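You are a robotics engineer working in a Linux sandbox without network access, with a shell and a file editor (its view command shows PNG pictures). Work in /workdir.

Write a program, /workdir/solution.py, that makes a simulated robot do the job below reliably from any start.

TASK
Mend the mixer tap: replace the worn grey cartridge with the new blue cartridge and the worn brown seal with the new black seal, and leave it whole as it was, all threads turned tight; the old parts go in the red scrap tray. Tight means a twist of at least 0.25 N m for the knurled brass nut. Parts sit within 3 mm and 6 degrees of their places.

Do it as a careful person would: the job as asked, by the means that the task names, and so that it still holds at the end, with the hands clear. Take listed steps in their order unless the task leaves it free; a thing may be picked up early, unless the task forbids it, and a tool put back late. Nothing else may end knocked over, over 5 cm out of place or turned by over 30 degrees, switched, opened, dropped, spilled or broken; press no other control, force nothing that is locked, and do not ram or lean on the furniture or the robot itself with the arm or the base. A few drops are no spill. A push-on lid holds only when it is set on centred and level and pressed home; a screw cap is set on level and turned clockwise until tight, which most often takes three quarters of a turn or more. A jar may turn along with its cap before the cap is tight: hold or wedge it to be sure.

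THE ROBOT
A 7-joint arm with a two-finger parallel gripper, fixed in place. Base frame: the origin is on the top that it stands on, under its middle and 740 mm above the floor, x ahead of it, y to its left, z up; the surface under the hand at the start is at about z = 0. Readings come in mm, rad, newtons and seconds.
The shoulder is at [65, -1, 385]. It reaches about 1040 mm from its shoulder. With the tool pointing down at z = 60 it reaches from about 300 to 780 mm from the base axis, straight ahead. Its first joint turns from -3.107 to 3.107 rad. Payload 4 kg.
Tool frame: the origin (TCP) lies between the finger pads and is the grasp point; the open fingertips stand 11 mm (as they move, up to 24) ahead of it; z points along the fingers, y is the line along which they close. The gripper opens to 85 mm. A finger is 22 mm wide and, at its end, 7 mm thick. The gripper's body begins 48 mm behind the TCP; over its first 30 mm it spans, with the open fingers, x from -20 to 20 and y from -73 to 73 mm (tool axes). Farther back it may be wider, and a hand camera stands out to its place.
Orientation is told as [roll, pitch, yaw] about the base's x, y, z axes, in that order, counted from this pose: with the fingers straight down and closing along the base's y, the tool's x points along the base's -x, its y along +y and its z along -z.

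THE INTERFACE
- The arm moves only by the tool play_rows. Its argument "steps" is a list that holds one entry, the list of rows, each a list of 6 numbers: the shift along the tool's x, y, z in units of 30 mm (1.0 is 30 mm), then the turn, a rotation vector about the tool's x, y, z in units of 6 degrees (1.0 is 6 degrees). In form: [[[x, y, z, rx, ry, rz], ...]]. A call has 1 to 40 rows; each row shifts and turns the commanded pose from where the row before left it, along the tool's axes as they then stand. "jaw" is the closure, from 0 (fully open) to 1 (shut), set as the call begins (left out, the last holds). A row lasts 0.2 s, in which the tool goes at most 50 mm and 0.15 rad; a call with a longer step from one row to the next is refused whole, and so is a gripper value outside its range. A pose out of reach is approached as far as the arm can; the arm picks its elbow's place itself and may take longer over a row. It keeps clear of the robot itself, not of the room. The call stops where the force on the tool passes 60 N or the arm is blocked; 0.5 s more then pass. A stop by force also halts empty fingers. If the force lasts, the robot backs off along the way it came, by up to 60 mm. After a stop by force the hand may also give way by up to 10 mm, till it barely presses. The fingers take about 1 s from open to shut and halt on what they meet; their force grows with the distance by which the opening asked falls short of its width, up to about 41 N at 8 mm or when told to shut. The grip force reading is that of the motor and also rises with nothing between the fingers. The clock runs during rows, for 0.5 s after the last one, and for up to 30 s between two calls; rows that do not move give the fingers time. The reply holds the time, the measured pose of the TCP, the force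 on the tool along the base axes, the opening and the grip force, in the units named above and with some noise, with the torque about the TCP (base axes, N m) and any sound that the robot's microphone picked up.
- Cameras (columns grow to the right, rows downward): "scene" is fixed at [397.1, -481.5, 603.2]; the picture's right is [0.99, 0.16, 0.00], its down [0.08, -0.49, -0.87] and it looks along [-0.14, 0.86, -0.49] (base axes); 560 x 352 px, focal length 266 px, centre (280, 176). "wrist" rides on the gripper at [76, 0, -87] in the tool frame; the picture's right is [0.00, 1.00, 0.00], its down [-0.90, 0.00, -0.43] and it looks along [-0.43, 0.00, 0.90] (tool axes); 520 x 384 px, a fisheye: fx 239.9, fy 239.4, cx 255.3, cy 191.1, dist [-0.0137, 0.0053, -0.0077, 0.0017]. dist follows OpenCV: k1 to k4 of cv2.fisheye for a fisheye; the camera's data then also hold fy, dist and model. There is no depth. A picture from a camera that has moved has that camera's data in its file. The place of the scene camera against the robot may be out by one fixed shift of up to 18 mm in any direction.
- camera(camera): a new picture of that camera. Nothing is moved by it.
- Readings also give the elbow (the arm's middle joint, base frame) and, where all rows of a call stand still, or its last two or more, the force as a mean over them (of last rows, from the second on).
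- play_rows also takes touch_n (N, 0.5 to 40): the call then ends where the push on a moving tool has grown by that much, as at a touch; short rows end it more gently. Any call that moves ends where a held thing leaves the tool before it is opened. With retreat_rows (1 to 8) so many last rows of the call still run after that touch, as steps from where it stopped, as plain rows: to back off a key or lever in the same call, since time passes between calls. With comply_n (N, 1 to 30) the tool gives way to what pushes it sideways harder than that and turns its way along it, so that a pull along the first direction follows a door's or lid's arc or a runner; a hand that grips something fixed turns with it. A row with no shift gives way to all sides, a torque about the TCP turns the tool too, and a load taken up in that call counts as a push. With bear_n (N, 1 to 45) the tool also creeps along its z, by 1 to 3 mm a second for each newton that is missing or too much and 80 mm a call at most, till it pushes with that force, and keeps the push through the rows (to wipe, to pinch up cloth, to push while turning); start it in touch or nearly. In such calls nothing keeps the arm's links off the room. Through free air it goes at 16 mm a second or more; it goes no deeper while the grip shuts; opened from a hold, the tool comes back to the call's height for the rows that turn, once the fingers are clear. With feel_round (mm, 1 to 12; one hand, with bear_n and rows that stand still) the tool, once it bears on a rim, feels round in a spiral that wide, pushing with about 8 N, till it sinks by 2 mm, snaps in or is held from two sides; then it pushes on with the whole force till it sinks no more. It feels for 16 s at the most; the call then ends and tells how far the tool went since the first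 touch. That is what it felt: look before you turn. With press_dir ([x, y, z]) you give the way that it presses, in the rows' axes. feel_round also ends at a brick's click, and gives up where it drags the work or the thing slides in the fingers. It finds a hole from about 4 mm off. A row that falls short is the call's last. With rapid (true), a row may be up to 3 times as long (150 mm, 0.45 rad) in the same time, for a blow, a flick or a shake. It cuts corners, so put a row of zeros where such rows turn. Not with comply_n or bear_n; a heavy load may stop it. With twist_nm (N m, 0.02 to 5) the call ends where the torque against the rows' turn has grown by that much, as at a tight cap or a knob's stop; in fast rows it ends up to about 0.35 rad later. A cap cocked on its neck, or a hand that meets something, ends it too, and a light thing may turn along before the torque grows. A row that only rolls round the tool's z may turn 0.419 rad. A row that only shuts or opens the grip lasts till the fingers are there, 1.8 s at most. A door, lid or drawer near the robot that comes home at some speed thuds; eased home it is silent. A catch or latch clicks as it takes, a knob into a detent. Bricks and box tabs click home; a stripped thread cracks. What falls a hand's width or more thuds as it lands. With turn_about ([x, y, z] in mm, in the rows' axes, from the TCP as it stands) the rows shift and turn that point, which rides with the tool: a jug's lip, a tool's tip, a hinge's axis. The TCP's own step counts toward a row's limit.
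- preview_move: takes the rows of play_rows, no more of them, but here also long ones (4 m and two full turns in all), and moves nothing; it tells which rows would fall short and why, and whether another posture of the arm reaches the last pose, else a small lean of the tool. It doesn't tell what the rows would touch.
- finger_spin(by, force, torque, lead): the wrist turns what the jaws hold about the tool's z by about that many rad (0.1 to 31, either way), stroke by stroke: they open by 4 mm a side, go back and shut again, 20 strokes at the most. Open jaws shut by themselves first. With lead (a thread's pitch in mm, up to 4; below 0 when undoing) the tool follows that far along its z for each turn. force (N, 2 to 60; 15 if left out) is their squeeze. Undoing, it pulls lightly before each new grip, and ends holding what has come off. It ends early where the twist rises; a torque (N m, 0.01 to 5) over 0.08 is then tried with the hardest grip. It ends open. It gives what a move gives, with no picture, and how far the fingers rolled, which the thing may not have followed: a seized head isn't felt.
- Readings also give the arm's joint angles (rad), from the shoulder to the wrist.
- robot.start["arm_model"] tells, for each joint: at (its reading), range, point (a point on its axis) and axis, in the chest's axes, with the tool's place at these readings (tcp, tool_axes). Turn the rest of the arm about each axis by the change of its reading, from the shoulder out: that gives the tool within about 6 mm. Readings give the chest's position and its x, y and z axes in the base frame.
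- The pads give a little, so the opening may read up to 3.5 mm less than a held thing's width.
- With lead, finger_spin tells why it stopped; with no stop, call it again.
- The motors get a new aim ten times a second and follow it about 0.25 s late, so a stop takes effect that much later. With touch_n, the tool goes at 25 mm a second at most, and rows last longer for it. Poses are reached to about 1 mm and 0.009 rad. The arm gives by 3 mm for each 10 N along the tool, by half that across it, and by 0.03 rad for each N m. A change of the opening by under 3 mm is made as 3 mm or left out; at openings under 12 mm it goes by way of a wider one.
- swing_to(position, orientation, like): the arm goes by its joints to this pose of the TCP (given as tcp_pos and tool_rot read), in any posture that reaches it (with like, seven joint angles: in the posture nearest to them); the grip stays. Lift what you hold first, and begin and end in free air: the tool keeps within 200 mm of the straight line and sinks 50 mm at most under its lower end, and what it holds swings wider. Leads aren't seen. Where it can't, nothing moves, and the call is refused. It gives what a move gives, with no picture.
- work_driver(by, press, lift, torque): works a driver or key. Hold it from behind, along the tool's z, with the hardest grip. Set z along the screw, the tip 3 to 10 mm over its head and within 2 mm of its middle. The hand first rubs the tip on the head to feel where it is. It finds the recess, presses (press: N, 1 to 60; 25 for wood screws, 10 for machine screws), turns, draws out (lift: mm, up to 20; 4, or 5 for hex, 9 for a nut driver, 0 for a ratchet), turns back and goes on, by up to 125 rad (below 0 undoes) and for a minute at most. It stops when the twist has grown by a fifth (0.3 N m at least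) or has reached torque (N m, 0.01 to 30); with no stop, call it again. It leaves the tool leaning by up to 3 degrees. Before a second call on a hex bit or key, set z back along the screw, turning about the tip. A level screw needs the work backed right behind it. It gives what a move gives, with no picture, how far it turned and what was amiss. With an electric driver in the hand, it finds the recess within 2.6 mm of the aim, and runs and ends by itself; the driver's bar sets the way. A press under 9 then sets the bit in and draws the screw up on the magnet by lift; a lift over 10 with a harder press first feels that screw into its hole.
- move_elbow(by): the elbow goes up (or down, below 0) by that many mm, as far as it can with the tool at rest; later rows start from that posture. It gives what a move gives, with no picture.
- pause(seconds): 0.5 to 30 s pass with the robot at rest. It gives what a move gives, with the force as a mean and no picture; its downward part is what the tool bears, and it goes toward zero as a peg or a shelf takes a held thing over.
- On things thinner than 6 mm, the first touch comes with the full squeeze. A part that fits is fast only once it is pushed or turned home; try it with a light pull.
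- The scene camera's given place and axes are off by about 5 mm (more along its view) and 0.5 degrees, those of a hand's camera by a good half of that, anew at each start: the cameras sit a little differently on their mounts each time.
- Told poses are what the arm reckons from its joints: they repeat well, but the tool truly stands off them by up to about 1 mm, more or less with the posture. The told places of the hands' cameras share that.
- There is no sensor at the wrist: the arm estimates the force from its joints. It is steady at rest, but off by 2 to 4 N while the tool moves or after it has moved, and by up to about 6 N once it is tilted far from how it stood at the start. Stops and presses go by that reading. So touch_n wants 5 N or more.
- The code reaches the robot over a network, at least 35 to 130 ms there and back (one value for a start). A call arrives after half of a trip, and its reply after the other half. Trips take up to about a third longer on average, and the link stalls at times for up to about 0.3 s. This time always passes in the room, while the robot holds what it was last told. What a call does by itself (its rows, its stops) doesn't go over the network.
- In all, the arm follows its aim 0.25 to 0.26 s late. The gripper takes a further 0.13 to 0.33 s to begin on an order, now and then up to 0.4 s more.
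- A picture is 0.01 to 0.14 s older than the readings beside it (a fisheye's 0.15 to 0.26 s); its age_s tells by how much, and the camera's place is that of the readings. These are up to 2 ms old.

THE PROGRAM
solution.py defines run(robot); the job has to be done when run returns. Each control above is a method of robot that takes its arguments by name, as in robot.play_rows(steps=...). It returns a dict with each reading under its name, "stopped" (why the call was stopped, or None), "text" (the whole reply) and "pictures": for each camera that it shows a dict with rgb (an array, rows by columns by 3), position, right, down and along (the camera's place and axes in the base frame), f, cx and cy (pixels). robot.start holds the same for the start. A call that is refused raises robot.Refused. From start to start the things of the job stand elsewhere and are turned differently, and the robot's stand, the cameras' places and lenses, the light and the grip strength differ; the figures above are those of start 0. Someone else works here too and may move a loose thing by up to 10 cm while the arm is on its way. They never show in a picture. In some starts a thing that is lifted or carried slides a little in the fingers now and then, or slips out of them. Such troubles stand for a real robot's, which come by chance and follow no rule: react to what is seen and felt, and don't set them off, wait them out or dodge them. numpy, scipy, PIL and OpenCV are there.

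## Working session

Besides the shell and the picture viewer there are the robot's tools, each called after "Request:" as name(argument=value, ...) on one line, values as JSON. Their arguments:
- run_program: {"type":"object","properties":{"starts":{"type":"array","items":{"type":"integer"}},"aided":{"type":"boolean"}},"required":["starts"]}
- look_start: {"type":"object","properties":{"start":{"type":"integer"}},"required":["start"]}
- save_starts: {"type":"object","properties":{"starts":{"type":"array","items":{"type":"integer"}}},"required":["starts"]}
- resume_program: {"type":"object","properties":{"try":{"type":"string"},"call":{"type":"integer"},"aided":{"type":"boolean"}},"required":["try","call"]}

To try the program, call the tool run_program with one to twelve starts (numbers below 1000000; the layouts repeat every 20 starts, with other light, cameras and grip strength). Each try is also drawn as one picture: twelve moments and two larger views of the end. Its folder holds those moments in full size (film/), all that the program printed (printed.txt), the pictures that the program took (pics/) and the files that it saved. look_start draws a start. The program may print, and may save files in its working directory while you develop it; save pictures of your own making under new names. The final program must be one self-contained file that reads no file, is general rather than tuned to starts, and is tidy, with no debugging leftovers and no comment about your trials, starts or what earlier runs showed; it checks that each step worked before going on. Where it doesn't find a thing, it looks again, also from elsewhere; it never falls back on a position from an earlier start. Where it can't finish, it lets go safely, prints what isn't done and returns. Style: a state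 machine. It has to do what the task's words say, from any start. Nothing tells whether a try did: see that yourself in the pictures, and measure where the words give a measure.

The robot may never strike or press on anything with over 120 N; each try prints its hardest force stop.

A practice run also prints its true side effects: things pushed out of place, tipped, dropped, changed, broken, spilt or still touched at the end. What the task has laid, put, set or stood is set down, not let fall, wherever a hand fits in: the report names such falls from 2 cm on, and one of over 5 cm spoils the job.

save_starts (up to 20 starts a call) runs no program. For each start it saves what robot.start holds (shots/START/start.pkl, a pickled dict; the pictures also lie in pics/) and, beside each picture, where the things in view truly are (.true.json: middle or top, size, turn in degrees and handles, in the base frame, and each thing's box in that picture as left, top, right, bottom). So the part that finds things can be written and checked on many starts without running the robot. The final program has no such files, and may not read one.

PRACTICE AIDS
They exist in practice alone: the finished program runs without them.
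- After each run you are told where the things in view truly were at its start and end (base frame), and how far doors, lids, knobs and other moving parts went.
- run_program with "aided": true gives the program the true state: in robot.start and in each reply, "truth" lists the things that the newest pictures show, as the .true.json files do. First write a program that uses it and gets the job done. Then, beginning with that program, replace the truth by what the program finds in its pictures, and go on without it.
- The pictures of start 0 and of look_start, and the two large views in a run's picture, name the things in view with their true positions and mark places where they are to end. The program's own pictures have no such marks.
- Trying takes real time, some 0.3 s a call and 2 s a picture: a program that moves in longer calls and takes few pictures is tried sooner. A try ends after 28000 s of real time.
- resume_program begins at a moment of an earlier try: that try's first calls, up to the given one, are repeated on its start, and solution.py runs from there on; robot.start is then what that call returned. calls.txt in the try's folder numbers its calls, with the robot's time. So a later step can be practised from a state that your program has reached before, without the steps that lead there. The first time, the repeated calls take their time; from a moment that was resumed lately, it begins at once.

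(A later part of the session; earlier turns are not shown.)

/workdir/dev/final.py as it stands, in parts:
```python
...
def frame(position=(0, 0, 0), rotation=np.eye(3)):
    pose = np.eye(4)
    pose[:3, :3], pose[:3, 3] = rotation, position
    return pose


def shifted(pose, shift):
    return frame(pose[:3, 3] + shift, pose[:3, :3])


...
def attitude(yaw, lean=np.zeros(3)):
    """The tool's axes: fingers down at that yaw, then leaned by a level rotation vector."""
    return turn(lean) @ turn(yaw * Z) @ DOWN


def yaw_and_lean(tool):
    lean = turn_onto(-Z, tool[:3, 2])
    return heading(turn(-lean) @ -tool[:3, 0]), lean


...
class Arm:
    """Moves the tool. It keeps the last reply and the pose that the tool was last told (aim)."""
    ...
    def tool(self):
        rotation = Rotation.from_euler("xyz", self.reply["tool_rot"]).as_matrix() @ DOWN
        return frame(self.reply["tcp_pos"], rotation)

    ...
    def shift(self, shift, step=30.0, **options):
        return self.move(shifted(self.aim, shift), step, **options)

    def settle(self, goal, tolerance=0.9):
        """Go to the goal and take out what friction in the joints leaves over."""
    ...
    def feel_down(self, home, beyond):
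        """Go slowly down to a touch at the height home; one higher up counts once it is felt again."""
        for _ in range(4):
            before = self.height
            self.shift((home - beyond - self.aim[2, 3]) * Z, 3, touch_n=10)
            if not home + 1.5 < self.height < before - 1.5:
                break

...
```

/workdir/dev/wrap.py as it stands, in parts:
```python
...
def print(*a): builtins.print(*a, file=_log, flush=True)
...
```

```bash
cd /workdir/dev; cat p_things.py p_hand.py p_chart.py; cat build.sh; cat hook_cycle.py
```

```text
# ---------------------------------------------------------------- the things of the job

@dataclass(eq=False)
class Thing:
    name: str
    shape: Shape
    colours: tuple
    symmetry: float = 0.0     # the least turn about its axis after which it is the same; 0 if round
    seat: float = 0.0         # the height of its foot in the tap
    top: float = 0.0          # and that of its top
    waist: float = 0.0        # the height over its foot at which it is gripped
    width: float = 0.0        # its diameter there
    spare_hold: tuple = None  # another place to grip it, as in holds
    pose: np.ndarray = None
    lost_at: np.ndarray = None  # where to begin the search for it while its pose is not known

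    @cached_property
    def middle(self):
        return (self.shape.hull.min(0) + self.shape.hull.max(0)) / 2

    @cached_property
    def radius(self):
        return np.abs(self.shape.hull - self.middle).max()

    @property
    def flat(self):
        """It is a ring, the same either way up."""
        return self.shape.height < 10

    @property
    def soft(self):
        return self.name.endswith("seal")

    @property
    def levered(self):
        return self.symmetry > math.pi

    @property
    def place(self):
        return apply(self.pose, self.middle)

    @property
    def last_seen(self):
        return self.lost_at if self.pose is None else self.pose[:3, 3]

    def holds(self):
        """Where it can be gripped: cost, point, closing direction (None: any across it) and width."""
        yield 0.0, self.waist * Z, None, self.width
        if not self.flat:
            yield 0.4, (self.waist + (4 if self.pose[2, 2] > -0.7 else -6)) * Z, None, self.width
            upper_rim = self.pose[2, :3] * [18, 18, 0] * self.levered
            yield 0.0 if self.levered else 3.0, self.middle[2] * Z + upper_rim, Z, self.shape.height
        if self.spare_hold:
            yield 2.0, *self.spare_hold

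    def ups(self):
        """The directions in its frame that can point up when it rests: upright, on its side, over."""
        if self.levered:
            return [Z, *(level(-roll) for roll in np.linspace(-0.14, math.pi + 0.14, 5)), -Z]
        return [Z, Y] if self.flat else [Z, Y, -Z]

    def leeway(self, up):
        """How far off that direction may be from pointing up for it to come to rest so."""
        if abs(up[2]) > 0.7:
            return 0.75 if self.shape.height < self.width else 0.4
        return 0.2 if self.levered else 0.35

    def leans(self):
        """The directions that can point up when it leans on something."""
        tilts = [0.7] if self.flat else [-0.4, 0.4, -2.7, 2.7] if self.levered else [0.5, 1.15, 2.0, 2.65]
        return [turn(-tilt * X) @ Z for tilt in tilts]

    def rests(self, ups):
        """Its poses on a level top with these directions up, and with its middle over the origin."""
        step = 8 / self.radius
        for up in ups:
            rotation = turn(math.pi * Y if up[2] < -0.999 else turn_onto(up, Z))
            span = self.symmetry if abs(up[2]) > 0.999 else math.tau
            for angle in np.arange(0, span or step, step):
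                pose = turn(angle * Z) @ rotation
                yield frame([*-(pose @ self.middle)[:2], -(self.shape.hull @ up).min()], pose)


PLATE = np.array([69.55, 59.68, 6.0])                            # the corner of the tap's plate
SCREWS = grid([-56, 56], [-46, 46], [6])                         # their heads, on the plate
DOTS = np.array([[-3.45, -8.64, 25.8], [3.45, -8.64, 25.8]])     # red and blue, on the handle
SPOUT_BOX = ((-13, -102, 42), (13, -24, 62))
SPOUT = grid([0], [-45, -60, -75, -90], [58])                    # where a part can sit on it
NECK_TOP, STEM_TOP = 107.0, 125.0                                # of the cartridge in the tap
TRAY = np.array([75.0, 55.0, 16.0])
TRAY_FLOOR = 4.0


def make_tap():
    boxes = [(PLATE * [-1, -1, 0], PLATE), SPOUT_BOX]
    body = Shape([(15.3, 25, 6, 68), (15.3, 19, 68, 83)], boxes, shiny=True, step=4)
    return Thing("tap", body, ("grey",), math.tau)


def walls(corner, width=4):
    """The four boxes that make the border of a top with that corner."""
    x, y, z = corner
    return [((-x, -y, 0), (x, width - y, z)), ((-x, y - width, 0), (x, y, z)),
            ((-x, -y, 0), (width - x, y, z)), ((x - width, -y, 0), (x, y, z))]


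def make_tray(name, colour):
    boxes = [(TRAY * [-1, -1, 0], (*TRAY[:2], TRAY_FLOOR)), *walls(TRAY)]
    return Thing(name, Shape(boxes=boxes, step=5), (colour,), math.pi)


def make_parts():
    """The parts in the order in which they come off, then the two new ones."""
    handle = Shape([(0, 20.8, 0, 21), (0, 19, 21, 25)], [((-9.65, -81.3, 19.5), (9.65, -19, 25))],
                   rims=[(20.8, 0), (20, 23.35)], shiny=True)
    shroud = Shape([(23.5, 25.55, 0, 32), (12.1, 23.3, 32, 36), (12.1, 20, 36, 38)],
                   rims=[(25.55, 0), (23.5, 0), (24.3, 33), (12.1, 38), (12.1, 35.5)], shiny=True)
    nut = Shape([(19.15, 22.5, 0, 32), (11.65, 22, 29, 32)],
                rims=[(22.5, 0), (19.15, 0), (22, 32), (11.65, 32), (11.65, 29)], shiny=True)
    ring = Shape([(11.45, 17.4, 0, 7)], shiny=True)
    seal = Shape([(11.35, 16.4, 0, 5.5)])
    cartridge = Shape([(0, 15, 0, 30), (0, 10.8, 30, 54)],
                      [((-4.5, -4.5, 54), (4.5, 4.5, 72)), ((-18, -3, 21), (18, 3, 30))])
    lever, body = (22 * Z - 38 * Y, X, 19.3), (10 * Z, None, 30)
    worn = ("grey", "brown", "black")
    return [Thing("handle", handle, ("grey", "black"), math.tau, 106.5, 131.5, 11.5, 42, lever),
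            Thing("shroud", shroud, ("grey", "black"), 0, 68, 106, 16, 51),
            Thing("nut", nut, ("brass",), 0, 69, 101, 16, 45),
            Thing("pressure ring", ring, ("grey",), 0, 91, 98, 3.5, 35),
            Thing("worn seal", seal, ("brown",), 0, 83, 91, 4, 33),
            Thing("worn cartridge", cartridge, worn, math.pi, 53, STEM_TOP, 43, 22, body),
            Thing("new cartridge", cartridge, ("blue",), math.pi, 53, STEM_TOP, 43, 22, body),
            Thing("new seal", seal, ("black",), 0, 83, 91, 4, 33)]


# ---------------------------------------------------------------- the hand

DOWN = np.diag([-1.0, 1.0, -1.0])      # the tool's axes with the fingers straight down, at yaw 0
CAMERA = np.array([76.0, 0.0, -87.0])  # in the tool's frame
WIDE_OPEN = 85.0


def fingertips(opening):
    """How far the fingertips stand ahead of the TCP; they swing on an arc as they close."""
    return 11.8 + 0.922 * (math.sqrt(57.1 ** 2 - (opening / 2 - 4.9) ** 2) - 43)


def finger_boxes(opening):
    """Pads, fingers, links and palm as boxes (two corners) in the tool's frame."""
    pad, tip = opening / 2, fingertips(opening)
    half = [((-11, pad, tip - 18), (11, pad + 8, tip)),
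            ((-12, pad, tip - 42), (12, pad + 15, tip - 18)),
            ((-19, pad + 2, tip - 62), (19, pad + 31, tip - 42)),
            ((-20, 0, -80), (20, max(pad + 31, 60), -48))]
    return half + [((low[0], -high[1], low[2]), (high[0], -low[1], high[2])) for low, high in half]


@cache
def hand_points(opening):
    """Points all over the hand, its camera and the wrist, in the tool's frame."""
    fingers = Shape(boxes=finger_boxes(opening), step=4)
    body = Shape([(0, 51, -350, -79)], [((-38, -62, -150), (38, 62, -80)),
                                         ((38, -24, -130), (100, 24, -72))], step=10)
    return np.vstack([fingers.hull, body.hull])


# ---------------------------------------------------------------- room to move

class Chart:
    """The heights of what stands on the table round the tap, as seen from above."""

    CELL, HALF = 2.0, 400

    def __init__(self, centre):
        self.corner = centre[:2] - self.CELL * self.HALF
        self.heights = np.zeros((2 * self.HALF, 2 * self.HALF), np.float32)

    def _cells(self, points):
        cells = np.clip(np.round((points[..., :2] - self.corner) / self.CELL), 0, 2 * self.HALF - 1)
        return cells[..., 0].astype(int), cells[..., 1].astype(int)

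    def _disc(self, radius):
        return cv2.getStructuringElement(cv2.MORPH_ELLIPSE, (2 * round(radius / self.CELL) + 1,) * 2)

    def at(self, points):
        return self.heights[self._cells(points)]

    def clearance(self, points):
        return (points[:, 2] - self.at(points)).min()

    def including(self, things, margin=0.0):
        """A chart with these things on it too, and with all on it grown sideways by margin."""
        heights = np.zeros_like(self.heights)
        for thing in things:
            points = apply(thing.pose, thing.shape.skin)
            np.maximum.at(heights, self._cells(points), points[:, 2])
        chart = copy.copy(self)
        heights = np.maximum(self.heights, cv2.morphologyEx(heights, cv2.MORPH_CLOSE, np.ones((3, 3))))
        chart.heights = cv2.dilate(heights, self._disc(margin))
        return chart

    def mark_clutter(self, views, known, behind):
        """Mark where no view shows the bare table or a known thing.

        Such a patch is taken to rise from its rim, and also in the direction behind, like a stand.
        """
        steps = np.arange(2 * self.HALF) * self.CELL
        points = grid(steps, steps, [0]) + [*self.corner, 0]
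        free = self.including(known, 8).heights > 0
        for view in views:
            free |= sample(view.mask("green"), view.project(points)).reshape(free.shape) > 0.5
        clutter = cv2.morphologyEx((~free).astype(np.uint8), cv2.MORPH_OPEN, self._disc(10))
        depth = cv2.distanceTransform(clutter, cv2.DIST_L2, 5) * self.CELL
        offsets = (points - points.mean(0)).reshape(*free.shape, 3)
        front = (offsets @ behind)[(clutter > 0) & (np.linalg.norm(offsets, axis=2) < 330)].min(initial=330)
        depth = np.maximum(depth, offsets @ behind - max(front, 60))
        self.heights = (clutter * np.minimum(15 + 2 * depth, 275)).astype(np.float32)


BITE = 9.0              # how far the fingertips reach past the middle of a grip
PLAY = 14.0             # by how much the fingers open beyond a part's width, where there is room
SQUARE = 0.06           # the greatest slant of a part in the fingers at which it is fitted


@dataclass
class Grip:
    tool: np.ndarray
    point: np.ndarray   # in the part's frame
    width: float
    up: np.ndarray      # the direction in the part's frame that is to point up when it is set down
    play: float = PLAY

    @property
    def opening(self):
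        return min(self.width + self.play, WIDE_OPEN)


def next_up(part, tool):
    """The part's direction that is to point up next, on the way to standing upright."""
    rotation = part.pose[:3, :3]
    if part.flat:
        return Z if rotation[:, 2] @ (tool[:3, 0] * 0.2 - tool[:3, 2]) > 0 else -Z
    if tilt_of(part.pose) < 2.2:
        return Z
    side = unit(rotation.T @ tool[:3, 0] * [1, 1, 0])
    return unit(np.array([np.sign(side[0]), 0.14, 0.1])) if part.levered else side


def all_grips(part, yaw, to_stand):
    """The grips with their costs, whether the hand has room or not.

    yaw is the one preferred. If the part is to stand upright afterwards, the hand leans so that as
    much as possible of the turn is already made; grips that can only shift the part cost more.
    """
    rotation, axis = part.pose[:3, :3], part.pose[:3, 2]
    pitches = (0, .05, -.05, .11, -.11, .18, -.18, .3, -.3, .45, -.45)
    for swing, (cost, point, way, width) in product(np.arange(-12, 12) * math.pi / 12, part.holds()):
        across = attitude(yaw + swing)[:, 1]
        closing = unit(across - (across @ axis) * axis if way is None
                       else rotation @ way * (across @ rotation @ way))
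        if closing @ across < 0.9 or abs(wrap(heading(closing) - heading(across))) > 0.14:
            continue
        for pitch in pitches:
            ahead = turn(pitch * closing) @ unit(closing[2] * closing - Z)
            tool = frame(apply(part.pose, point) + (BITE - fingertips(width)) * ahead,
                         np.column_stack([np.cross(closing, ahead), closing, ahead]))
            for extra, up in [(20, rotation[2]), (0, next_up(part, tool))][:1 + to_stand]:
                slant = angle_between(-ahead, rotation @ up)
                if slant < 0.5 or tool[:3, 0] @ rotation @ up > 0.3 or (part.levered and way is Z):
                    extra += 8 * slant + (slant > SQUARE) + 0.5 * abs(swing)
                    yield cost + extra, Grip(tool, point, width, up)


def fouls(part, tool, hand):
    """Whether the hand would meet the part before it shuts; a lever is given a wide berth."""
    berth = 4.5 * part.levered * X
    return part.shape.contains(apply(relative(part.pose, tool), [hand - berth, hand + berth]), 0).any()


def grips(part, yaw, to_stand, chart):
    """The grips for which the hand has room, the most convenient first."""
    makeshifts = ((0, PLAY, 7, 0), (0.9, PLAY / 2, 7, 0), (4, PLAY / 2, 3, 0),
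                  (6, PLAY / 2, 3, 6), (6, PLAY / 2, 3, -6))
    options = [(cost + extra, grip, *rest) for cost, grip in all_grips(part, yaw, to_stand)
               if in_reach(grip.tool) for extra, *rest in makeshifts]
    for _, grip, play, least_bite, aside in sorted(options, key=first):
        grip = replace(grip, tool=grip.tool @ frame(aside * X), play=play + 8 * part.soft)
        hand = np.vstack([hand_points(grip.width + 3), hand_points(grip.opening + play / 5)])
        lift = max(0.0, 0.7 - chart.clearance(apply(grip.tool, hand)))
        grip.tool = shifted(grip.tool, lift * grip.tool[:3, 2] / grip.tool[2, 2])
        if (BITE - lift >= least_bite / (2.5 if part.flat else 1)
                and chart.clearance(apply(grip.tool, hand)) > 0 and not fouls(part, grip.tool, hand)):
            yield grip


def set_downs(part, held, grip, spots, floor, chart):
    """The tool's poses that put the held part down on one of the spots, the most convenient first.

    Where grip.up cannot be brought quite upright, the part tips the rest of the way by itself. A part
    that is laid on its side has to point a way from which the hand can stand it up.
    """
    body, yaw = apply(held, part.shape.hull), yaw_and_lean(grip.tool)[0]
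    hand = np.vstack([hand_points(grip.width), hand_points(min(grip.width + PLAY + 6, WIDE_OPEN))])
    options = []
    for swing in np.arange(-6, 6) * math.pi / 6:
        lean = turn_onto(attitude(yaw + swing) @ held[:3, :3] @ grip.up, Z)
        needed = np.linalg.norm(lean)
        for angle in {min(needed, most) for most in (1.2, 1.05, 0.9)}:
            rotation = attitude(yaw + swing, unit(lean) * angle)
            lowest = (body @ rotation[2]).min()
            gap = max(0.0, lowest + 0.7 - (hand @ rotation[2]).min())
            if needed - angle < part.leeway(grip.up) and gap < 14:
                shift = [*-(rotation @ apply(held, part.middle))[:2], floor + gap - lowest]
                extra = 20 * abs(swing) + 400 * (needed - angle) + 10 * gap
                options += [(cost + extra, rotation, spot + shift) for cost, spot in spots]
    for _, rotation, position in sorted(options, key=first):
        tool = frame(position, rotation)
        next_tool = frame(position, attitude(heading(-rotation @ held[:3, 2])))
        if (math.hypot(*wrist_of(tool)[:2]) > REACH[0] and in_reach(tool)
                and (abs(grip.up[2]) > 0.7 or abs(twist_of(next_tool)) < 2.2)
                and chart.clearance(apply(tool, body)) > -0.5 < chart.clearance(apply(tool, hand))):
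            yield tool


def drags(part, yaw, chart):
    """The poses with the shut fingertips on the part, each with the shift that best frees the part."""
    body, hand = apply(part.pose, part.shape.hull), hand_points(4)
    crowded = chart.including([], 20)
    tops = body[body[:, 2] > chart.including([part], 8).at(body) - 2]
    tops = sorted(tops, key=lambda top: apart(top, part.place))[::1 + len(tops) // 20]

    def hindrance(shift):
        blocked = sum((chart.at(body + share * shift) > body[:, 2] + 1).mean() for share in (.2, .5, 1))
        return 5 * blocked + (crowded.at(body + shift) > 8).mean()

    shifts = sorted((35 * level(angle) for angle in np.arange(16) * math.pi / 8), key=hindrance)
    for top, swing, pitch in product(tops, np.arange(12) * math.pi / 6, (0, 0.3, -0.3)):
        tool = frame(top, attitude(yaw + swing) @ turn(pitch * Y))
        tool = tool @ frame(11 * np.sign(pitch) * X - fingertips(0) * Z)
        for shift in shifts[:3]:
            poses = [shifted(tool, share * shift) for share in (0, 0.5, 1)]
            if all(in_reach(pose) and chart.clearance(apply(pose, hand)) > 0 for pose in poses):
                yield tool, shift
#!/bin/bash
cd /workdir/dev
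cat p_head.py p_shape.py p_things.py p_hand.py p_view.py p_calib.py p_find.py p_arm.py p_chart.py p_repair.py > final.py
if [ "$1" = final ]; then cp final.py ../solution.py; else
{ cat final.py; echo "STATES = 'find_tap measure_tap survey begin_step locate take drag unscrew lift set_down release recover fit press tighten let_go withdraw report'.split()"; cat wrap.py "$@"; } > ../solution.py; fi
python -m py_compile ../solution.py && wc -l ../solution.py
python lint.py final.py

PDROP = 0.9
_init = Repair.__init__
def init(s, robot):
    _init(s, robot); h = s.bench.parts[0]
    s.steps = [(h, ASIDE), (h, FITTED)] * 4
Repair.__init__ = init
```

```bash
cd /workdir/dev; ls ../runs | tail -12; grep -n "^==\|STATE\|state" ../runs/075_start424/log.txt | tail -60 | cut -c1-200; cat lg.sh; cat wrap.py
```

```text
073_start439
073_start441
073_start444
074_start422
074_start428
074_start431
074_start435
075_start424
075_start428
075_start431
076_start320
077_start320
#!/bin/bash
# lg.sh run from to [width]
sed 's/q \[[^]]*\]//; s/play_//; s/Tz [-0-9.]* //; s/ t [0-9.]* \[/ [/; s/: the force on the tool changed.*/ touch/' ../runs/$1/log.txt | awk -v a=$2 -v b=$3 '/^    \.[0-9]+ /{n=substr($1,2)+0} n>b{exit} n>=a' | tr -s ' ' | cut -c1-${4:-150}


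# ======== development wrapper
import builtins, traceback, pickle, time, sys
_log = open('log.txt', 'w')
def print(*a): builtins.print(*a, file=_log, flush=True)
np.set_printoptions(precision=1, suppress=True, linewidth=200)
G = dict(n=0, pic=0, truth={})
class Proxy:
    def __init__(s, r): s.r = r; s.start = r.start; s.Refused = r.Refused
    def __getattr__(s, name):
        def call(**kw):
            G['n'] += 1
            rep = getattr(s.r, name)(**kw)
            for t in rep.get('truth') or []: G['truth'][t['name']] = t
            so = [l for l in rep['text'].split('\n') if l.startswith('stops so')]
            if so and so != G.get('so'): G['so'] = so; builtins.print('STOP at call', G['n'], name, so); print('FORCESTOP', rep['text'].replace('\n', '; '))
            if name == 'camera':
                R = G['job']; a = R.arm; d = dict(rep['pictures']['wrist']); d.update(tcp=a.reply['tcp_pos'], rot=a.reply['tool_rot'], width=a.opening, truth=rep.get('truth'), mount=R.bench.mount, white=R.bench.white, tap=R.bench.tap.pose)
                pickle.dump(d, open(f'p{G["n"]}.pkl', 'wb')); G['pic'] = G['n']
                for t in rep.get('truth') or []:
                    if R.steps and R.bench.clutter is not None and t['name'] == TN.get(R.part.name, R.part.name): print('    T', apply(np.linalg.inv(R.bench.tap.pose), t['centre']), 'tilt', t['tilt'], 'yaw', t['yaw'], t['foot_top_z'])
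            elif name == 'preview_move': print('      preview', repr(rep.get('would fall short'))[:150])
            else:
                extra = [l for l in rep['text'].split('\n') if not l.startswith(('clock', 'tcp_pos', 'tool_rot', 'ft_', 'width', 'finger_force', 'elbow', 'chest', 'mean force', 'joint', 'stops so'))]
                opts = {k: (round(v, 2) if isinstance(v, float) else v) for k, v in kw.items() if k not in ('steps', 'like', 'position', 'orientation')}
                T = G['job'].bench.tap.pose; p = np.array(rep['tcp_pos']); p = p if T is None else apply(np.linalg.inv(T), p)
                print(f'    .{G["n"]} {name[:5]}', len(kw['steps'][0]) if 'steps' in kw else '', opts or '', 't', rep['clock'], p, f"L{math.degrees(math.hypot(*rep['tool_rot'][:2])):.1f}", 'F', rep['ft_force'], 'Tz', rep['ft_torque'][2], 'w', rep['width'], 'q', np.array(rep['joint angles'])[[2, 5, 6]], ' | '.join(x[:70] for x in extra))
            return rep
        return call
def short(x):
    T = G['job'].bench.tap.pose
    if isinstance(x, np.ndarray) and x.shape == (4, 4):
        y = x if T is None else relative(T, x)
        return f'<{y[:3, 3]} tilt {math.degrees(tilt_of(y)):.0f} yaw {math.degrees(heading(y[:3, 0])):.0f}>'
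    if isinstance(x, (tuple, list)): return '(' + ' '.join(short(y) for y in x if not isinstance(y, (View, list))) + ')'
    if isinstance(x, (float, np.floating)): return f'{x:.2f}'
    if isinstance(x, Thing): return x.name
    if isinstance(x, Grip): return f'Grip{short(x.tool)} w{x.width}+{x.play} up{x.up}'
    if isinstance(x, np.ndarray): return str(x.round(2).tolist())
    return '' if isinstance(x, (View, Bench, Repair)) else str(x)
def spy(owner, name, args=slice(0, 0)):
    f = owner[name] if isinstance(owner, dict) else getattr(owner, name)
    def g(*a, **k):
        t0 = time.process_time(); r = f(*a, **k); print(f'  {name}{short(a[args])} -> {short(r)} p{G["pic"]} {time.process_time() - t0:.1f}s'); return r
    owner.__setitem__(name, g) if isinstance(owner, dict) else setattr(owner, name, g)
for n in ('examine', 'examine_tap', 'follow'): spy(Bench, n, slice(1, 2))
_bare = Bench.is_bare
def _is_bare(s, view, tool):
    points = apply(tool, np.vstack([s.load, hand_points(round(s.arm.opening + PLAY))])); pixels = view.project(np.unique(np.round(points[points[:, 2] < 40] / 3) * [3, 3, 0], axis=0))
    r = _bare(s, view, tool); print(f"  is_bare {r} {sample(view.open - view.mask('green', 'red'), pixels).mean():.2f} open {sample(view.open, pixels).mean():.2f} p{G['pic']}"); return r
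Bench.is_bare = _is_bare
for n in ('is_seated', 'choose_grip'): spy(Repair, n)
for n in ('fit_in_hand', 'calibrate'): spy(globals(), n)
_lk = likeness
def likeness(thing, views, pose):
    r = _lk(thing, views, pose); who = sys._getframe(1).f_code.co_name
    if who in ('is_seated', 'take'): print(f'   L[{who}] {thing.name} {r:.2f} {short(pose)}')
    return r
TN = {'handle': 'mixer handle', 'shroud': 'chrome shroud', 'nut': 'knurled brass nut', 'worn seal': 'worn brown seal', 'worn cartridge': 'worn grey cartridge', 'new cartridge': 'new blue cartridge', 'new seal': 'new black seal'}
def state_spy(name):
    f = getattr(Repair, name)
    def g(s):
        print(f'{name.upper()} [{s.part.name if s.steps else ""}] call {G["n"]} t {s.arm.reply["clock"]}')
        if name == 'begin_step': pickle.dump({k: v for k, v in dict(aim=s.arm.aim, mount=s.bench.mount, white=s.bench.white, yaw=s.bench.yaw, poses=[t.pose for t in (s.bench.tap, s.bench.scrap_tray, s.bench.spares_tray, *s.bench.parts)], left=len(s.steps), call=G['n'], placed=[p.name for p in s.placed]).items()}, open(f'state{len(s.steps)}.pkl', 'wb'))
        if 'HOOK' in globals():
            r = HOOK(s, name)
            if r: return r
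        try: r = f(s)
        except (Failed, Slipped): raise
        except Exception: print(traceback.format_exc()); raise
        if name == 'survey':
            print('  survey', *[f'{t.name} {short(t.pose)}' for t in (s.bench.scrap_tray, s.bench.spares_tray, *s.bench.parts[-2:])]); np.save('clutter.npy', s.bench.clutter.heights.astype(np.uint16))
        if name == 'locate' and s.steps and s.part.pose is not None and r == s.take and (t := G['truth'].get(TN.get(s.part.name, s.part.name))):
            print('  truth - mine', np.array(t['centre']) - s.part.place, 'tilt', t['tilt'], 'yaw', t['yaw'], round(math.degrees(heading(s.part.pose[:3, 0]))))
        return r
    setattr(Repair, name, g)
for n in STATES: state_spy(n)
def run(robot):
    G['job'] = Repair(Proxy(robot))
    try: G['job'].run()
    except Exception: print(traceback.format_exc()); builtins.print('crash', traceback.format_exc()[-300:]); raise
    builtins.print('left', len(G['job'].steps))
```

```bash
cd /workdir/dev; grep -n "^[A-Z_]* \[new seal\]\|choose_grip.*None" ../runs/075_start424/log.txt | cut -c1-120 | head -50
```

```text
395:BEGIN_STEP [new seal] call 287 t 442.3
396:LOCATE [new seal] call 287 t 442.3
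407:TAKE [new seal] call 294 t 450.0
408:  choose_grip() -> None p294 0.1s
409:DRAG [new seal] call 294 t 450.0
416:LOCATE [new seal] call 300 t 464.2
427:TAKE [new seal] call 307 t 474.0
428:  choose_grip() -> None p307 0.1s
429:DRAG [new seal] call 307 t 474.0
439:LOCATE [new seal] call 316 t 492.4
450:TAKE [new seal] call 323 t 498.9
451:  choose_grip() -> None p323 0.2s
452:DRAG [new seal] call 323 t 498.9
460:LOCATE [new seal] call 330 t 514.6
471:TAKE [new seal] call 337 t 521.2
472:  choose_grip() -> None p337 0.3s
473:DRAG [new seal] call 337 t 521.2
482:LOCATE [new seal] call 345 t 538.3
493:TAKE [new seal] call 352 t 544.8
507:LIFT [new seal] call 363 t 561.0
511:FIT [new seal] call 365 t 561.8
527:PRESS [new seal] call 379 t 629.7
540:LOCATE [new seal] call 391 t 646.6
555:TAKE [new seal] call 401 t 654.0
561:LIFT [new seal] call 405 t 662.1
567:FIT [new seal] call 409 t 666.0
580:SET_DOWN [new seal] call 420 t 729.1
587:RELEASE [new seal] call 425 t 736.7
590:LOCATE [new seal] call 427 t 739.0
606:TAKE [new seal] call 440 t 753.0
616:LIFT [new seal] call 447 t 765.6
617:SET_DOWN [new seal] call 447 t 765.6
625:RELEASE [new seal] call 453 t 774.9
628:LOCATE [new seal] call 455 t 777.7
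799:LET_GO [new seal] call 593 t 950.2
800:WITHDRAW [new seal] call 593 t 950.2
802:REPORT [new seal] call 594 t 953.2
```

```bash
cd /workdir/dev; ./lg.sh 075_start424 345 427 210
```

```text
 .345 3 [-157. -33.6 49.3] L0.1 F [-0.5, -0.7, -1.5] w 0.0 
LOCATE [new seal] call 345 t 538.3
 .346 1 {'jaw': 0.0} [-157.7 -34.3 49.6] L0.1 F [0.4, -2.1, -2.3] w 85.3 
 .347 4 [-178.8 52.5 81.7] L1.0 F [0.4, -1.4, -0.1] w 85.3 
 .348 1 [-178.7 52.4 81.7] L1.0 F [-0.3, 0.8, -0.6] w 85.3 
 T [-177.2 -31.3 8. ] tilt 0 yaw -140.0 [4.0, 12.0]
 .350 3 [-179.3 -42.4 82.3] L1.0 F [-0.4, -0.4, -0.2] w 85.3 
 .351 1 [-179.1 -42.6 81.7] L1.0 F [1.1, -0.4, -1.8] w 85.3 
 T [-177.2 -31.3 8. ] tilt 0 yaw -140.0 [4.0, 12.0]
 follow(spares tray) -> 13.94 p352 3.2s
 examine(new seal) -> (0.56 <[-176. -31.3 4. ] tilt 0 yaw -91>) p352 4.0s
 truth - mine [0.8 0.9 1.2] tilt 0 yaw -140.0 138
TAKE [new seal] call 352 t 544.8
 choose_grip() -> Grip<[-176. -31.3 28.1] tilt 180 yaw -90> w33+22.0 up[0. 0. 1.] p352 0.1s
 .353 1 {'jaw': 0.35} [-179.1 -42.6 81.8] L1.0 F [1.2, -0.4, -1.8] w 55.2 
 .354 1 [-170.4 -29.8 62.5] L1.0 F [-1.9, -1.1, -1.5] w 55.2 
 .355 1 [-174.9 -31. 66.8] L0.3 F [0.7, -0.2, -0.5] w 55.2 
 .356 1 [-175.7 -31.5 66.9] L0.1 F [-0.9, -0.6, -2.0] w 55.2 
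 .357 1 [-176.2 -30.8 68.2] L0.2 F [-0.7, -0.7, -2.4] w 55.2 
 .358 1 [-176.2 -30.8 68.2] L0.2 F [-0.7, -0.7, -2.3] w 55.2 
 T [-177.2 -31.3 8. ] tilt 0 yaw -140.0 [4.0, 12.0]
 L[take] new seal 0.57 <[-176.8 -31.2 4. ] tilt 0 yaw -91>
 .360 9 {'touch_n': 12} [-177.4 -30.4 29. ] L0.2 F [0.4, -0.1, 0.7] w 55.2 
 .361 1 [-177.4 -31.6 28. ] L0.2 F [1.0, -1.3, -0.1] w 55.2 
 .362 1 [-176.3 -31.3 28.3] L0.2 F [-0.3, -0.1, -1.4] w 55.2 
 .363 1 {'jaw': 0.74} [-176.5 -31.2 28.8] L0.3 F [0.4, 1.2, 0.7] w 22.8 
LIFT [new seal] call 363 t 561.0
 .364 1 [-176.5 -31.2 28.8] L0.3 F [0.7, 1.4, 0.9] w 23.2 
 T [-175.8 -31.4 8. ] tilt 0 yaw -141.0 [4.0, 12.0]
 fit_in_hand() -> ([0.2, -0.31, 0.0] 0.42) p365 0.1s
FIT [new seal] call 365 t 561.8
 .366 19 [ 1. 0.1 156.1] L0.2 F [-1.3, 0.2, -0.7] w 22.8 
 .367 1 [ 0.8 0.1 156.1] L0.1 F [-1.3, 0.2, -0.6] w 22.8 
 T [ 1.7 -0.2 135. ] tilt 0 yaw -141.0 [131.0, 139.0]
 fit_in_hand() -> ([0.59, -0.07, 0.0] 0.39) p368 0.1s
 .369 1 [ 0.8 0.1 156.2] L0.1 F [-1.3, 0.1, -0.6] w 22.8 
 .370 1 [ -0.2 -0.5 156.2] L0.1 F [-0.3, 1.0, -1.1] w 22.8 
 .371 18 {'touch_n': 10} [ -0.7 -0.1 130.2] L0.1 F [-0.9, -0.2, 0.7] w 32.3 stopped in row 12 touch
 .372 9 {'touch_n': 10} [ -0.8 -0.1 130.1] L0.2 F [-0.3, -1.2, -0.5] w 32.3 stopped in row 4 touch
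 .373 3 {'bear_n': 15.0, 'feel_round': 2} [ -0.3 0.1 129.8] L0.4 F [-0.4, 0.5, 8.9] w 32.3 the tool went since the first touch: [-0.2, -0.5, -0.3]
 .374 9 {'touch_n': 10} [ 0.5 -0.3 130.2] L0.4 F [0.7, 1.1, 0.9] w 32.3 stopped in row 4 touch
 .375 3 {'bear_n': 15.0, 'feel_round': 3} [ 0.4 -1.4 128.8] L0.6 F [4.4, -2.0, 6.9] w 32.3 the tool went since the first touch: [-0.5, 0.8, -1.0]
 .376 9 {'touch_n': 10} [ 0.3 -0.6 128.7] L0.6 F [0.0, -0.4, 0.1] w 32.3 stopped in row 4 touch
 .377 3 {'bear_n': 15.0, 'feel_round': 4} [ -2.2 0.2 126.6] L0.8 F [-7.5, -6.8, 9.8] w 32.1 the tool went since the first touch: [1.5, 1.0, -2.0]
 .378 1 [ -2.4 0.2 126.7] L1.0 F [-5.4, -6.9, 4.1] w 32.1 
 .379 1 [ -2.7 0.2 126.8] L1.1 F [-4.1, -6.3, 0.3] w 32.1 
PRESS [new seal] call 379 t 629.7
 .380 1 {'jaw': 0.45} [ -2.8 0.2 126.8] L1.1 F [-2.0, -1.7, 0.9] w 47.2 
 .381 2 [ -2.9 -0.9 146.6] L1.0 F [-0.6, -1.0, -0.1] w 47.2 
 .382 1 {'jaw': 0.69} [ -2.9 -0.8 146.3] L0.9 F [0.1, -1.3, 0.1] w 26.5 
 .383 1 [ -0.4 -0.3 145.3] L0.3 F [0.5, -0.1, -1.6] w 26.5 
 .384 12 {'touch_n': 10} [ -0.2 0.3 135. ] L0.2 F [1.3, -1.1, 0.2] w 26.5 stopped in row 6 touch
 .385 9 {'touch_n': 10} [ -0.6 0.2 135. ] L0.3 F [-0.4, -0.6, 2.4] w 26.0 stopped in row 4 touch
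 .386 8 {'bear_n': 30.0} [ -1.2 0.8 114.4] L0.1 F [-9.4, -4.8, 30.7] w 31.6 
 .387 4 [ -0.8 0.7 114.2] L0.1 F [-2.4, -1.3, 6.3] w 31.6 
 .388 1 [ -0.8 0.7 114.2] L0.1 F [-1.1, -0.8, 2.4] w 31.6 
 .389 1 [ -0.6 0.6 114.3] L0.2 F [0.6, -0.8, -2.3] w 31.6 
 .390 1 {'jaw': 0.0} [ -1.1 -0.6 114.9] L0.0 F [-1.1, -1.6, -0.3] w 85.3 
 .391 5 [ -0.1 0.5 170.5] L0.0 F [-0.1, 1.0, -1.1] w 85.3 
LOCATE [new seal] call 391 t 646.6
 .392 1 {'jaw': 0.0} [ 0.2 0.4 170.1] L0.0 F [-0.1, 1.0, -1.1] w 85.3 
 .393 swing [ 0.1 -0.3 169.9] L0.0 F [0.8, -0.8, 0.3] w 85.3 
 .394 1 [ -0.3 -0.3 169.6] L0.0 F [1.3, -1.3, -1.4] w 85.3 
 T [ -0.5 -0.7 105. ] tilt 11 yaw -145.0 [97.0, 112.0]
 L[is_seated] new seal 0.08 <[-0.1 -0.1 79. ] tilt 0 yaw 0>
 is_seated() -> False p395 0.1s
 .396 3 [ 0.4 89.9 190. ] L0.2 F [-1.1, -0.6, -0.8] w 85.3 
 .397 1 [ 0.3 89.8 190. ] L0.0 F [-1.2, -0.4, -0.8] w 85.3 
 T [ -0.5 -0.7 105. ] tilt 11 yaw -145.0 [97.0, 112.0]
 .399 3 [ 0.1 -10.1 189.9] L0.1 F [1.0, -0.6, 0.9] w 85.3 
 .400 1 [ -0.2 -9.7 189.9] L0.0 F [1.3, -0.8, 0.3] w 85.3 
 T [ -0.5 -0.7 105. ] tilt 11 yaw -145.0 [97.0, 112.0]
 examine_tap(new seal) -> (0.37 <[ 0.7 -0.4 98.5] tilt 11 yaw 130>) p401 1.1s
 truth - mine [0.6 0.5 3.8] tilt 11 yaw -145.0 0
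TAKE [new seal] call 401 t 654.0
 choose_grip() -> Grip<[ -1.5 -3.3 116.8] tilt 169 yaw -105> w33+22.0 up[0. 0. 1.] p401 0.1s
 .402 1 {'jaw': 0.35} [ -0.2 -9.7 189.9] L0.0 F [1.3, -0.8, 0.4] w 55.2 
 .403 5 [ -6.9 -9.4 156.1] L11.0 F [-1.2, -0.8, 0.1] w 55.2 
 .404 8 {'touch_n': 12} [ -1.5 -3.2 117.1] L11.0 F [-0.8, 0.7, 1.8] w 55.2 
 .405 1 {'jaw': 1.0} [ -1.5 -3.2 117. ] L11.0 F [-0.7, 1.2, 1.2] w 33.6 
LIFT [new seal] call 405 t 662.1
 .406 1 [ -1.5 -3.2 117. ] L11.0 F [-0.7, 1.2, 1.3] w 33.6 
 T [ 1. -0.8 104. ] tilt 11 yaw -145.0 [96.0, 112.0]
 fit_in_hand() -> ([-2.28, -0.2, 0.0] 0.21) p407 0.1s
 .408 6 [ -1.6 -3. 140.8] L11.3 F [-0.7, -0.1, -0.5] w 33.6 
 .409 2 [ -1.4 -3.2 151. ] L11.3 F [0.2, 0.5, 0.8] w 33.6 
FIT [new seal] call 409 t 666.0
 .410 6 [ 0.3 0.1 151. ] L0.1 F [-0.8, 0.2, -1.1] w 33.6 
 .411 1 [ 0.4 -0. 151.2] L0.1 F [-0.8, 0.2, -1.1] w 33.6 
 T [ 0.3 -0.1 138. ] tilt 8 yaw -131.0 [132.0, 145.0]
 fit_in_hand() -> ([-2.24, 0.39, 0.0] 0.20) p412 0.1s
 .413 18 {'touch_n': 10} [ -0.1 0.7 140.7] L0.2 F [-1.2, -2.2, 0.5] w 33.6 stopped in row 7 touch
 .414 14 {'touch_n': 10} [ -0.1 0.8 140.7] L0.2 F [-0.8, -0.6, 0.5] w 33.6 stopped in row 4 touch
 .415 3 {'bear_n': 15.0, 'feel_round': 2} [ -0.1 1.6 139.2] L0.4 F [3.8, 0.4, 6.6] w 33.6 the tool went since the first touch: [0.8, -0.4, -1.5]
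 .416 14 {'touch_n': 10} [ -0.1 1.9 139. ] L0.5 F [-0.3, 0.5, -0.4] w 33.6 stopped in row 4 touch
 .417 3 {'bear_n': 15.0, 'feel_round': 3} [ 0.3 4.2 137.1] L0.7 F [-1.0, 0.4, 6.1] w 33.2 the tool went since the first touch: [1.4, -1.8, -2.1]
 .418 13 {'touch_n': 10} [ 0.8 5.1 136.5] L0.9 F [0.5, -0.5, 0.5] w 33.2 stopped in row 4 touch
 .419 3 {'bear_n': 15.0, 'feel_round': 4} [ 0.6 11.1 124.7] L0.3 F [-0.5, -1.3, 0.8] w 33.2 the tool went since the first touch: [4.9, -3.6, -11.9] | stopped in row 3: it sank and bears again, or is held from t
 .420 6 [ 0.7 2. 150.8] L0.2 F [0.0, -0.9, -1.4] w 33.2 
SET_DOWN [new seal] call 420 t 729.1
 .421 13 [ 14.6 -154.5 69.5] L0.1 F [0.3, 0.4, -1.3] w 32.8 
 .422 1 [ 14.2 -154.4 70.2] L0.0 F [0.3, 0.3, -1.2] w 32.8 
 T [ 14.8 -155. 59. ] tilt 29 yaw -136.0 [47.0, 71.0]
 is_bare True 0.00 open 1.00 p423
 .424 6 [ 2.2 -197.8 37.3] L0.1 F [-1.6, 0.9, 2.6] w 31.6 
 .425 12 {'touch_n': 7} [ 2.4 -197.9 35.5] L0.4 F [-0.4, -0.6, -0.2] w 31.6 stopped in row 4 touch
RELEASE [new seal] call 425 t 736.7
 .426 1 {'jaw': 0.45} [ 3.3 -197.9 35.8] L0.4 F [-0.4, -0.4, -1.5] w 46.8 
 .427 2 [ 3.4 -197.8 59.1] L0.4 F [0.1, 0.0, -0.9] w 46.8 
LOCATE [new seal] call 427 t 739.0
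```

```bash
cd /workdir/dev; for r in ../runs/073_start43[0-5]; do echo $r; awk '/^FIT \[new seal\]/{p=1} /^LOCATE \[new seal\]/{if(p)exit} p' $r/log.txt | sed 's/q \[[^]]*\]//; s/play_//; s/Tz [-0-9.]* //; s/ t [0-9.]* \[/ [/; s/: the force on the tool changed.*/ touch/' | tr -s ' ' | grep "touch_n\|bear_n" | cut -c1-190; done
```

```text
../runs/073_start430
 .289 18 {'touch_n': 10} [ -0.6 -0.4 129.7] L0.2 F [-1.4, 1.7, -3.6] w 32.0 stopped in row 12 touch
 .290 9 {'touch_n': 10} [ 1.2 0.8 110.7] L0.3 F [0.2, -0.1, 4.5] w 32.0 
 .291 1 {'touch_n': 10} [ 1.1 0.9 110.6] L0.3 F [0.0, 0.0, 4.5] w 32.0 
 .292 3 {'bear_n': 15.0, 'feel_round': 2} [ 0.7 1.6 107.6] L0.7 F [-0.6, 1.7, 7.6] w 32.0 the tool went since the first touch: [-0.2, 0.6, -3.2]
 .297 12 {'touch_n': 10} [ 0.7 0.1 114.8] L0.2 F [-0.6, 0.4, -0.2] w 26.0 stopped in row 12 touch
 .298 8 {'bear_n': 30.0} [ 2.1 0.3 114.2] L0.5 F [-7.6, -4.0, 28.7] w 27.6 
../runs/073_start431
 .289 18 {'touch_n': 10} [ 0.7 -0.2 130.5] L0.3 F [0.6, 0.2, 0.8] w 32.8 stopped in row 12 touch
 .290 9 {'touch_n': 10} [ 0.2 -0.4 129.3] L0.6 F [0.6, 1.1, -1.5] w 32.8 stopped in row 3 touch
 .291 3 {'bear_n': 15.0, 'feel_round': 2} [ 1. 0. 125.7] L0.3 F [-3.4, 3.8, 8.2] w 32.8 the tool went since the first touch: [0.1, 0.0, -3.5]
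 .297 12 {'touch_n': 10} [ -0.5 -0.1 133.4] L0.3 F [1.1, 2.2, 0.9] w 26.4 stopped in row 7 touch
 .298 9 {'touch_n': 10} [ -0.2 0.3 131.9] L0.4 F [1.4, 1.9, 0.3] w 26.4 stopped in row 5 touch
 .299 8 {'bear_n': 30.0} [ 0.7 0.6 114.4] L0.3 F [-7.5, -3.4, 29.5] w 27.2 
../runs/073_start432
 .290 18 {'touch_n': 10} [ 0.1 0.6 127.5] L0.3 F [0.7, 2.0, -2.2] w 32.4 stopped in row 13 touch
 .291 8 {'touch_n': 10} [ 0.4 0.6 127. ] L0.4 F [0.3, 0.8, -1.2] w 32.4 stopped in row 4 touch
 .292 3 {'bear_n': 15.0, 'feel_round': 2} [ 0.5 1.5 121.5] L0.3 F [-2.1, -0.2, 7.5] w 32.4 the tool went since the first touch: [-0.2, 0.4, -5.3]
 .297 12 {'touch_n': 10} [ 0.4 0.5 129.5] L0.3 F [-0.3, -0.3, 2.8] w 26.3 stopped in row 8 touch
 .298 7 {'touch_n': 10} [ 0.7 0.5 128.6] L0.3 F [-0.2, 0.2, 0.1] w 26.3 stopped in row 4 touch
 .299 8 {'bear_n': 30.0} [ 2. 0.5 114.2] L0.3 F [-5.3, -6.4, 30.8] w 28.1 
../runs/073_start433
 .290 18 {'touch_n': 10} [ 0.3 0.6 109.6] L0.3 F [-0.6, 0.0, 8.0] w 32.5 
 .291 1 {'touch_n': 10} [ 0.3 0.6 109.5] L0.3 F [-0.5, 0.0, 8.0] w 32.5 
 .292 3 {'bear_n': 15.0, 'feel_round': 2} [ 0.3 0.2 106.4] L0.1 F [-0.2, 0.6, 9.4] w 32.5 the tool went since the first touch: [0.0, -0.2, -3.1]
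 .297 12 {'touch_n': 10} [ 0.4 0.2 114.6] L0.3 F [-1.3, -0.8, 2.1] w 26.5 stopped in row 12 touch
 .298 8 {'bear_n': 30.0} [ 1.3 0.5 113.9] L0.1 F [-7.6, -5.6, 29.7] w 26.8 
../runs/073_start434
 .290 18 {'touch_n': 10} [ 0.1 0.6 128.1] L0.5 F [0.9, 0.2, 0.0] w 32.0 stopped in row 13 touch
 .291 8 {'touch_n': 10} [ 0.3 0.5 127.6] L0.2 F [1.6, -0.3, -0.7] w 32.0 stopped in row 4 touch
 .292 3 {'bear_n': 15.0, 'feel_round': 2} [ 0.3 1. 122.3] L0.2 F [-1.4, 0.1, 8.1] w 32.0 the tool went since the first touch: [-0.3, 0.0, -5.1]
 .297 12 {'touch_n': 10} [ 0.9 0.1 129.2] L0.4 F [0.4, -0.3, 1.3] w 26.0 stopped in row 8 touch
 .298 7 {'touch_n': 10} [ 0.8 0.2 128.1] L0.4 F [1.2, 0.4, 0.4] w 26.0 stopped in row 4 touch
 .299 8 {'bear_n': 30.0} [ 2. 0.9 114.3] L0.3 F [-4.3, -4.6, 30.7] w 27.3 
../runs/073_start435
 .372 18 {'touch_n': 10} [ 0.4 0.1 129.8] L0.2 F [-0.2, 0.3, -0.6] w 32.8 stopped in row 12 touch
 .373 9 {'touch_n': 10} [ 0.4 0.1 129.8] L0.3 F [-0.4, 0.3, 0.0] w 32.8 stopped in row 3 touch
 .374 3 {'bear_n': 15.0, 'feel_round': 2} [ 0.1 1.5 107.7] L0.7 F [0.6, 0.6, 0.0] w 32.8 the tool went since the first touch: [0.6, 1.0, -22.2] | stopped in row 3: it sank and bears again, o
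 .378 12 {'touch_n': 10} [ 0.5 0.3 114.9] L0.1 F [1.5, 1.9, 0.9] w 25.5 stopped in row 12 touch
 .379 8 {'bear_n': 30.0} [ 1.3 0.1 114.3] L0.4 F [-2.8, 6.2, 30.4] w 27.5 
```

```bash
cd /workdir; grep -n "^ *37[0-4]\|^ *39[0-2]" runs/075_start424/calls.txt | cut -c1-160; cat > solution.py <<'E'
import numpy as np
def show(t, r):
    s=[x for x in r.get('truth') or [] if 'black seal' in x['name']]
    print(t, r['clock'], r['tcp_pos'], r['ft_force'], r['width'], r['stopped'], [(x['centre'],x['tilt']) for x in s])
def run(robot):
    show('start', robot.start)
    for f in (15, 20, 30):
        show(f'bear{f}', robot.play_rows(steps=[[[0]*6]*8], bear_n=f))
        r = robot.camera(camera='wrist'); print([(x['centre'],x['tilt']) for x in r['truth'] if 'black seal' in x['name'] or 'blue' in x['name']])
E
```

```text
370:370 569.2 s play_rows
371:371 572.2 s play_rows
372:372 573.6 s play_rows
373:373 590.8 s play_rows
374:374 592.2 s play_rows
390:390 645.0 s play_rows
391:391 646.6 s play_rows
392:392 647.5 s play_rows
```

Request:
resume_program(try="075_start424", call=372, aided=true)

```text
start 424: the program ran to its end; ended at 581 s after 6 calls; force stops 0; side effects: wj tap seal is still touched; picture: runs/078_start424/film.png
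truly, at the start (base frame, mm): new blue cartridge middle [609.0, 398.0, 40.0], turned -137.0 degrees; new black seal middle [652.0, 437.0, 8.0], turned -137.0 degrees; chrome shroud middle [526.0, 194.0, 87.0], turned -131.0 degrees; mixer handle middle [503.0, 215.0, 119.0], turned -131.0 degrees; red scrap tray top [386.0, 65.0, 4.0], turned -131.0 degrees; red scrap tray middle [386.0, 65.0, 8.0], turned -131.0 degrees; tap leaflet middle [759.0, 108.0, 133.0], turned -142.0 degrees
truly, at the end (base frame, mm): new blue cartridge middle [527.0, 195.0, 89.0], turned -131.0 degrees; new black seal middle [527.0, 196.0, 109.0], turned -144.0 degrees; pressure ring middle [489.0, 489.0, 4.0], turned -163.0 degrees; chrome shroud middle [355.0, 210.0, 19.0], turned -131.0 degrees; mixer handle middle [503.0, 320.0, 13.0], turned 19.0 degrees; knurled brass nut middle [479.0, 418.0, 16.0], turned -162.0 degrees; worn grey cartridge middle [366.0, 55.0, 40.0], turned -131.0 degrees; worn brown seal middle [411.0, 70.0, 8.0], turned -132.0 degrees; red scrap tray top [386.0, 65.0, 4.0], turned -131.0 degrees; spares tray middle [611.0, 314.0, 8.0], turned -131.0 degrees; red scrap tray middle [386.0, 65.0, 8.0], turned -131.0 degrees; tap leaflet middle [759.0, 108.0, 133.0], turned -142.0 degrees
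start 573.6 [526.7, 195.9, 130.1] [-0.3, -1.2, -0.5] 32.3 stopped in row 4: the force on the tool changed by as much as was asked; the commanded pose now lies on the row's line, as far along as the tool got [([526.0, 196.0, 110.0], 1)]
bear15 575.8 [527.1, 195.9, 129.8] [-4.3, -3.7, 14.5] 32.3 None [([527.0, 196.0, 110.0], 3)]
[([527.0, 195.0, 89.0], 0), ([527.0, 196.0, 110.0], 3)]
bear20 578.2 [527.2, 196.0, 129.8] [-6.0, -4.4, 20.0] 32.3 None [([527.0, 196.0, 110.0], 3)]
[([527.0, 195.0, 89.0], 0), ([527.0, 196.0, 110.0], 3)]
bear30 580.5 [527.6, 195.8, 126.0] [-6.3, -2.8, 25.7] 32.3 None [([527.0, 196.0, 109.0], 4)]
[([527.0, 195.0, 89.0], 0), ([527.0, 196.0, 109.0], 4)]
```

```bash
cd /workdir/dev; ./build.sh final >/dev/null; cat >> ../solution.py <<'E'
np.set_printoptions(precision=1, suppress=True)
def run(robot):
    arm = Arm(robot); arm.holding = True
    base = frame(arm.tool[:3, 3] + 5 * Z, attitude(yaw_and_lean(arm.tool)[0]))
    for dx, dy in [(0, 0), (0.8, 0), (0, -0.8), (-0.8, 0), (0, 0.8), (0.8, -0.8), (-0.8, -0.8), (0, -1.6), (-0.8, -1.6), (0.8, -1.6), (-1.6, -0.8), (0, -2.4), (1.6, -0.8)]:
        arm.aim = arm.tool
        arm.shift((base[2, 3] - arm.height) * Z, 5)
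        arm.settle(shifted(base, [dx, dy, 0]), 0.3)
        p = arm.tool[:3, 3] - base[:3, 3]
        arm.feel_down(118, 3)
        print(dx, dy, p, arm.tool[:3, 3] - base[:3, 3] * [1, 1, 0], arm.opening, arm.reply['ft_torque'], arm.reply['clock'])
E
```

```text
(no output)
```

Request:
resume_program(try="075_start424", call=372, aided=true)

```text
start 424: the program ran to its end; ended at 675 s after 97 calls; force stops 0; side effects: wj tap seal is still touched; picture: runs/079_start424/film.png
truly, at the start (base frame, mm): new blue cartridge middle [609.0, 398.0, 40.0], turned -137.0 degrees; new black seal middle [652.0, 437.0, 8.0], turned -137.0 degrees; chrome shroud middle [526.0, 194.0, 87.0], turned -131.0 degrees; mixer handle middle [503.0, 215.0, 119.0], turned -131.0 degrees; red scrap tray top [386.0, 65.0, 4.0], turned -131.0 degrees; red scrap tray middle [386.0, 65.0, 8.0], turned -131.0 degrees; tap leaflet middle [759.0, 108.0, 133.0], turned -142.0 degrees
truly, at the end (base frame, mm): new blue cartridge middle [527.0, 195.0, 90.0], turned -132.0 degrees; new black seal middle [528.0, 195.0, 109.0], turned -143.0 degrees; pressure ring middle [489.0, 489.0, 4.0], turned -163.0 degrees; chrome shroud middle [355.0, 210.0, 19.0], turned -131.0 degrees; mixer handle middle [503.0, 320.0, 13.0], turned 19.0 degrees; knurled brass nut middle [479.0, 418.0, 16.0], turned -162.0 degrees; worn grey cartridge middle [366.0, 55.0, 40.0], turned -131.0 degrees; worn brown seal middle [411.0, 70.0, 8.0], turned -132.0 degrees; red scrap tray top [386.0, 65.0, 4.0], turned -131.0 degrees; spares tray middle [611.0, 314.0, 8.0], turned -131.0 degrees; red scrap tray middle [386.0, 65.0, 8.0], turned -131.0 degrees; tap leaflet middle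 [759.0, 108.0, 133.0], turned -142.0 degrees
0 0 [0.2 0.  0.2] [  0.6  -0.1 130.4] 32.3 [0.0, -0.14, 0.0] 580.6
0.8 0 [ 0.6 -0.6 -0.4] [  0.9  -0.8 130.5] 32.3 [-0.06, -0.06, 0.14] 588.4
0 -0.8 [-0.6 -1.1  0.2] [  0.5  -0.7 129.4] 32.3 [-0.01, -0.08, 0.0] 596.4
-0.8 0 [-0.8  0.3 -0.2] [ -0.3   0.  129.2] 32.3 [0.19, -0.28, 0.04] 603.4
0 0.8 [0.6 0.7 0.2] [  0.4  -0.2 129. ] 32.3 [0.02, -0.18, 0.03] 611.6
0.8 -0.8 [ 1.  -0.6  0.1] [  1.6  -0.7 128.9] 32.3 [0.0, -0.1, 0.12] 618.3
-0.8 -0.8 [-0.8 -0.6  0.3] [  0.2  -0.9 128.7] 32.3 [-0.07, 0.01, -0.01] 626.7
0 -1.6 [ 0.1 -1.4  0.3] [  0.6  -1.6 128.6] 32.3 [0.31, -0.04, 0.01] 635.1
-0.8 -1.6 [-0.9 -1.9  0.1] [ -0.7  -1.6 128.7] 32.3 [0.04, -0.2, -0.03] 641.7
0.8 -1.6 [ 1.  -1.1  0.6] [  0.8  -1.1 128.8] 32.3 [-0.01, 0.07, 0.0] 649.9
-1.6 -0.8 [-1.8 -0.3  0.6] [ -1.4  -1.  129. ] 32.3 [-0.29, -0.2, 0.03] 658.1
0 -2.4 [ 0.7 -2.3  0.4] [  0.5  -1.6 128.6] 32.1 [0.26, -0.11, -0.02] 666.4
1.6 -0.8 [ 1.9 -0.6  0.4] [  1.5  -0.5 129.4] 32.1 [0.21, -0.12, 0.02] 674.6
```

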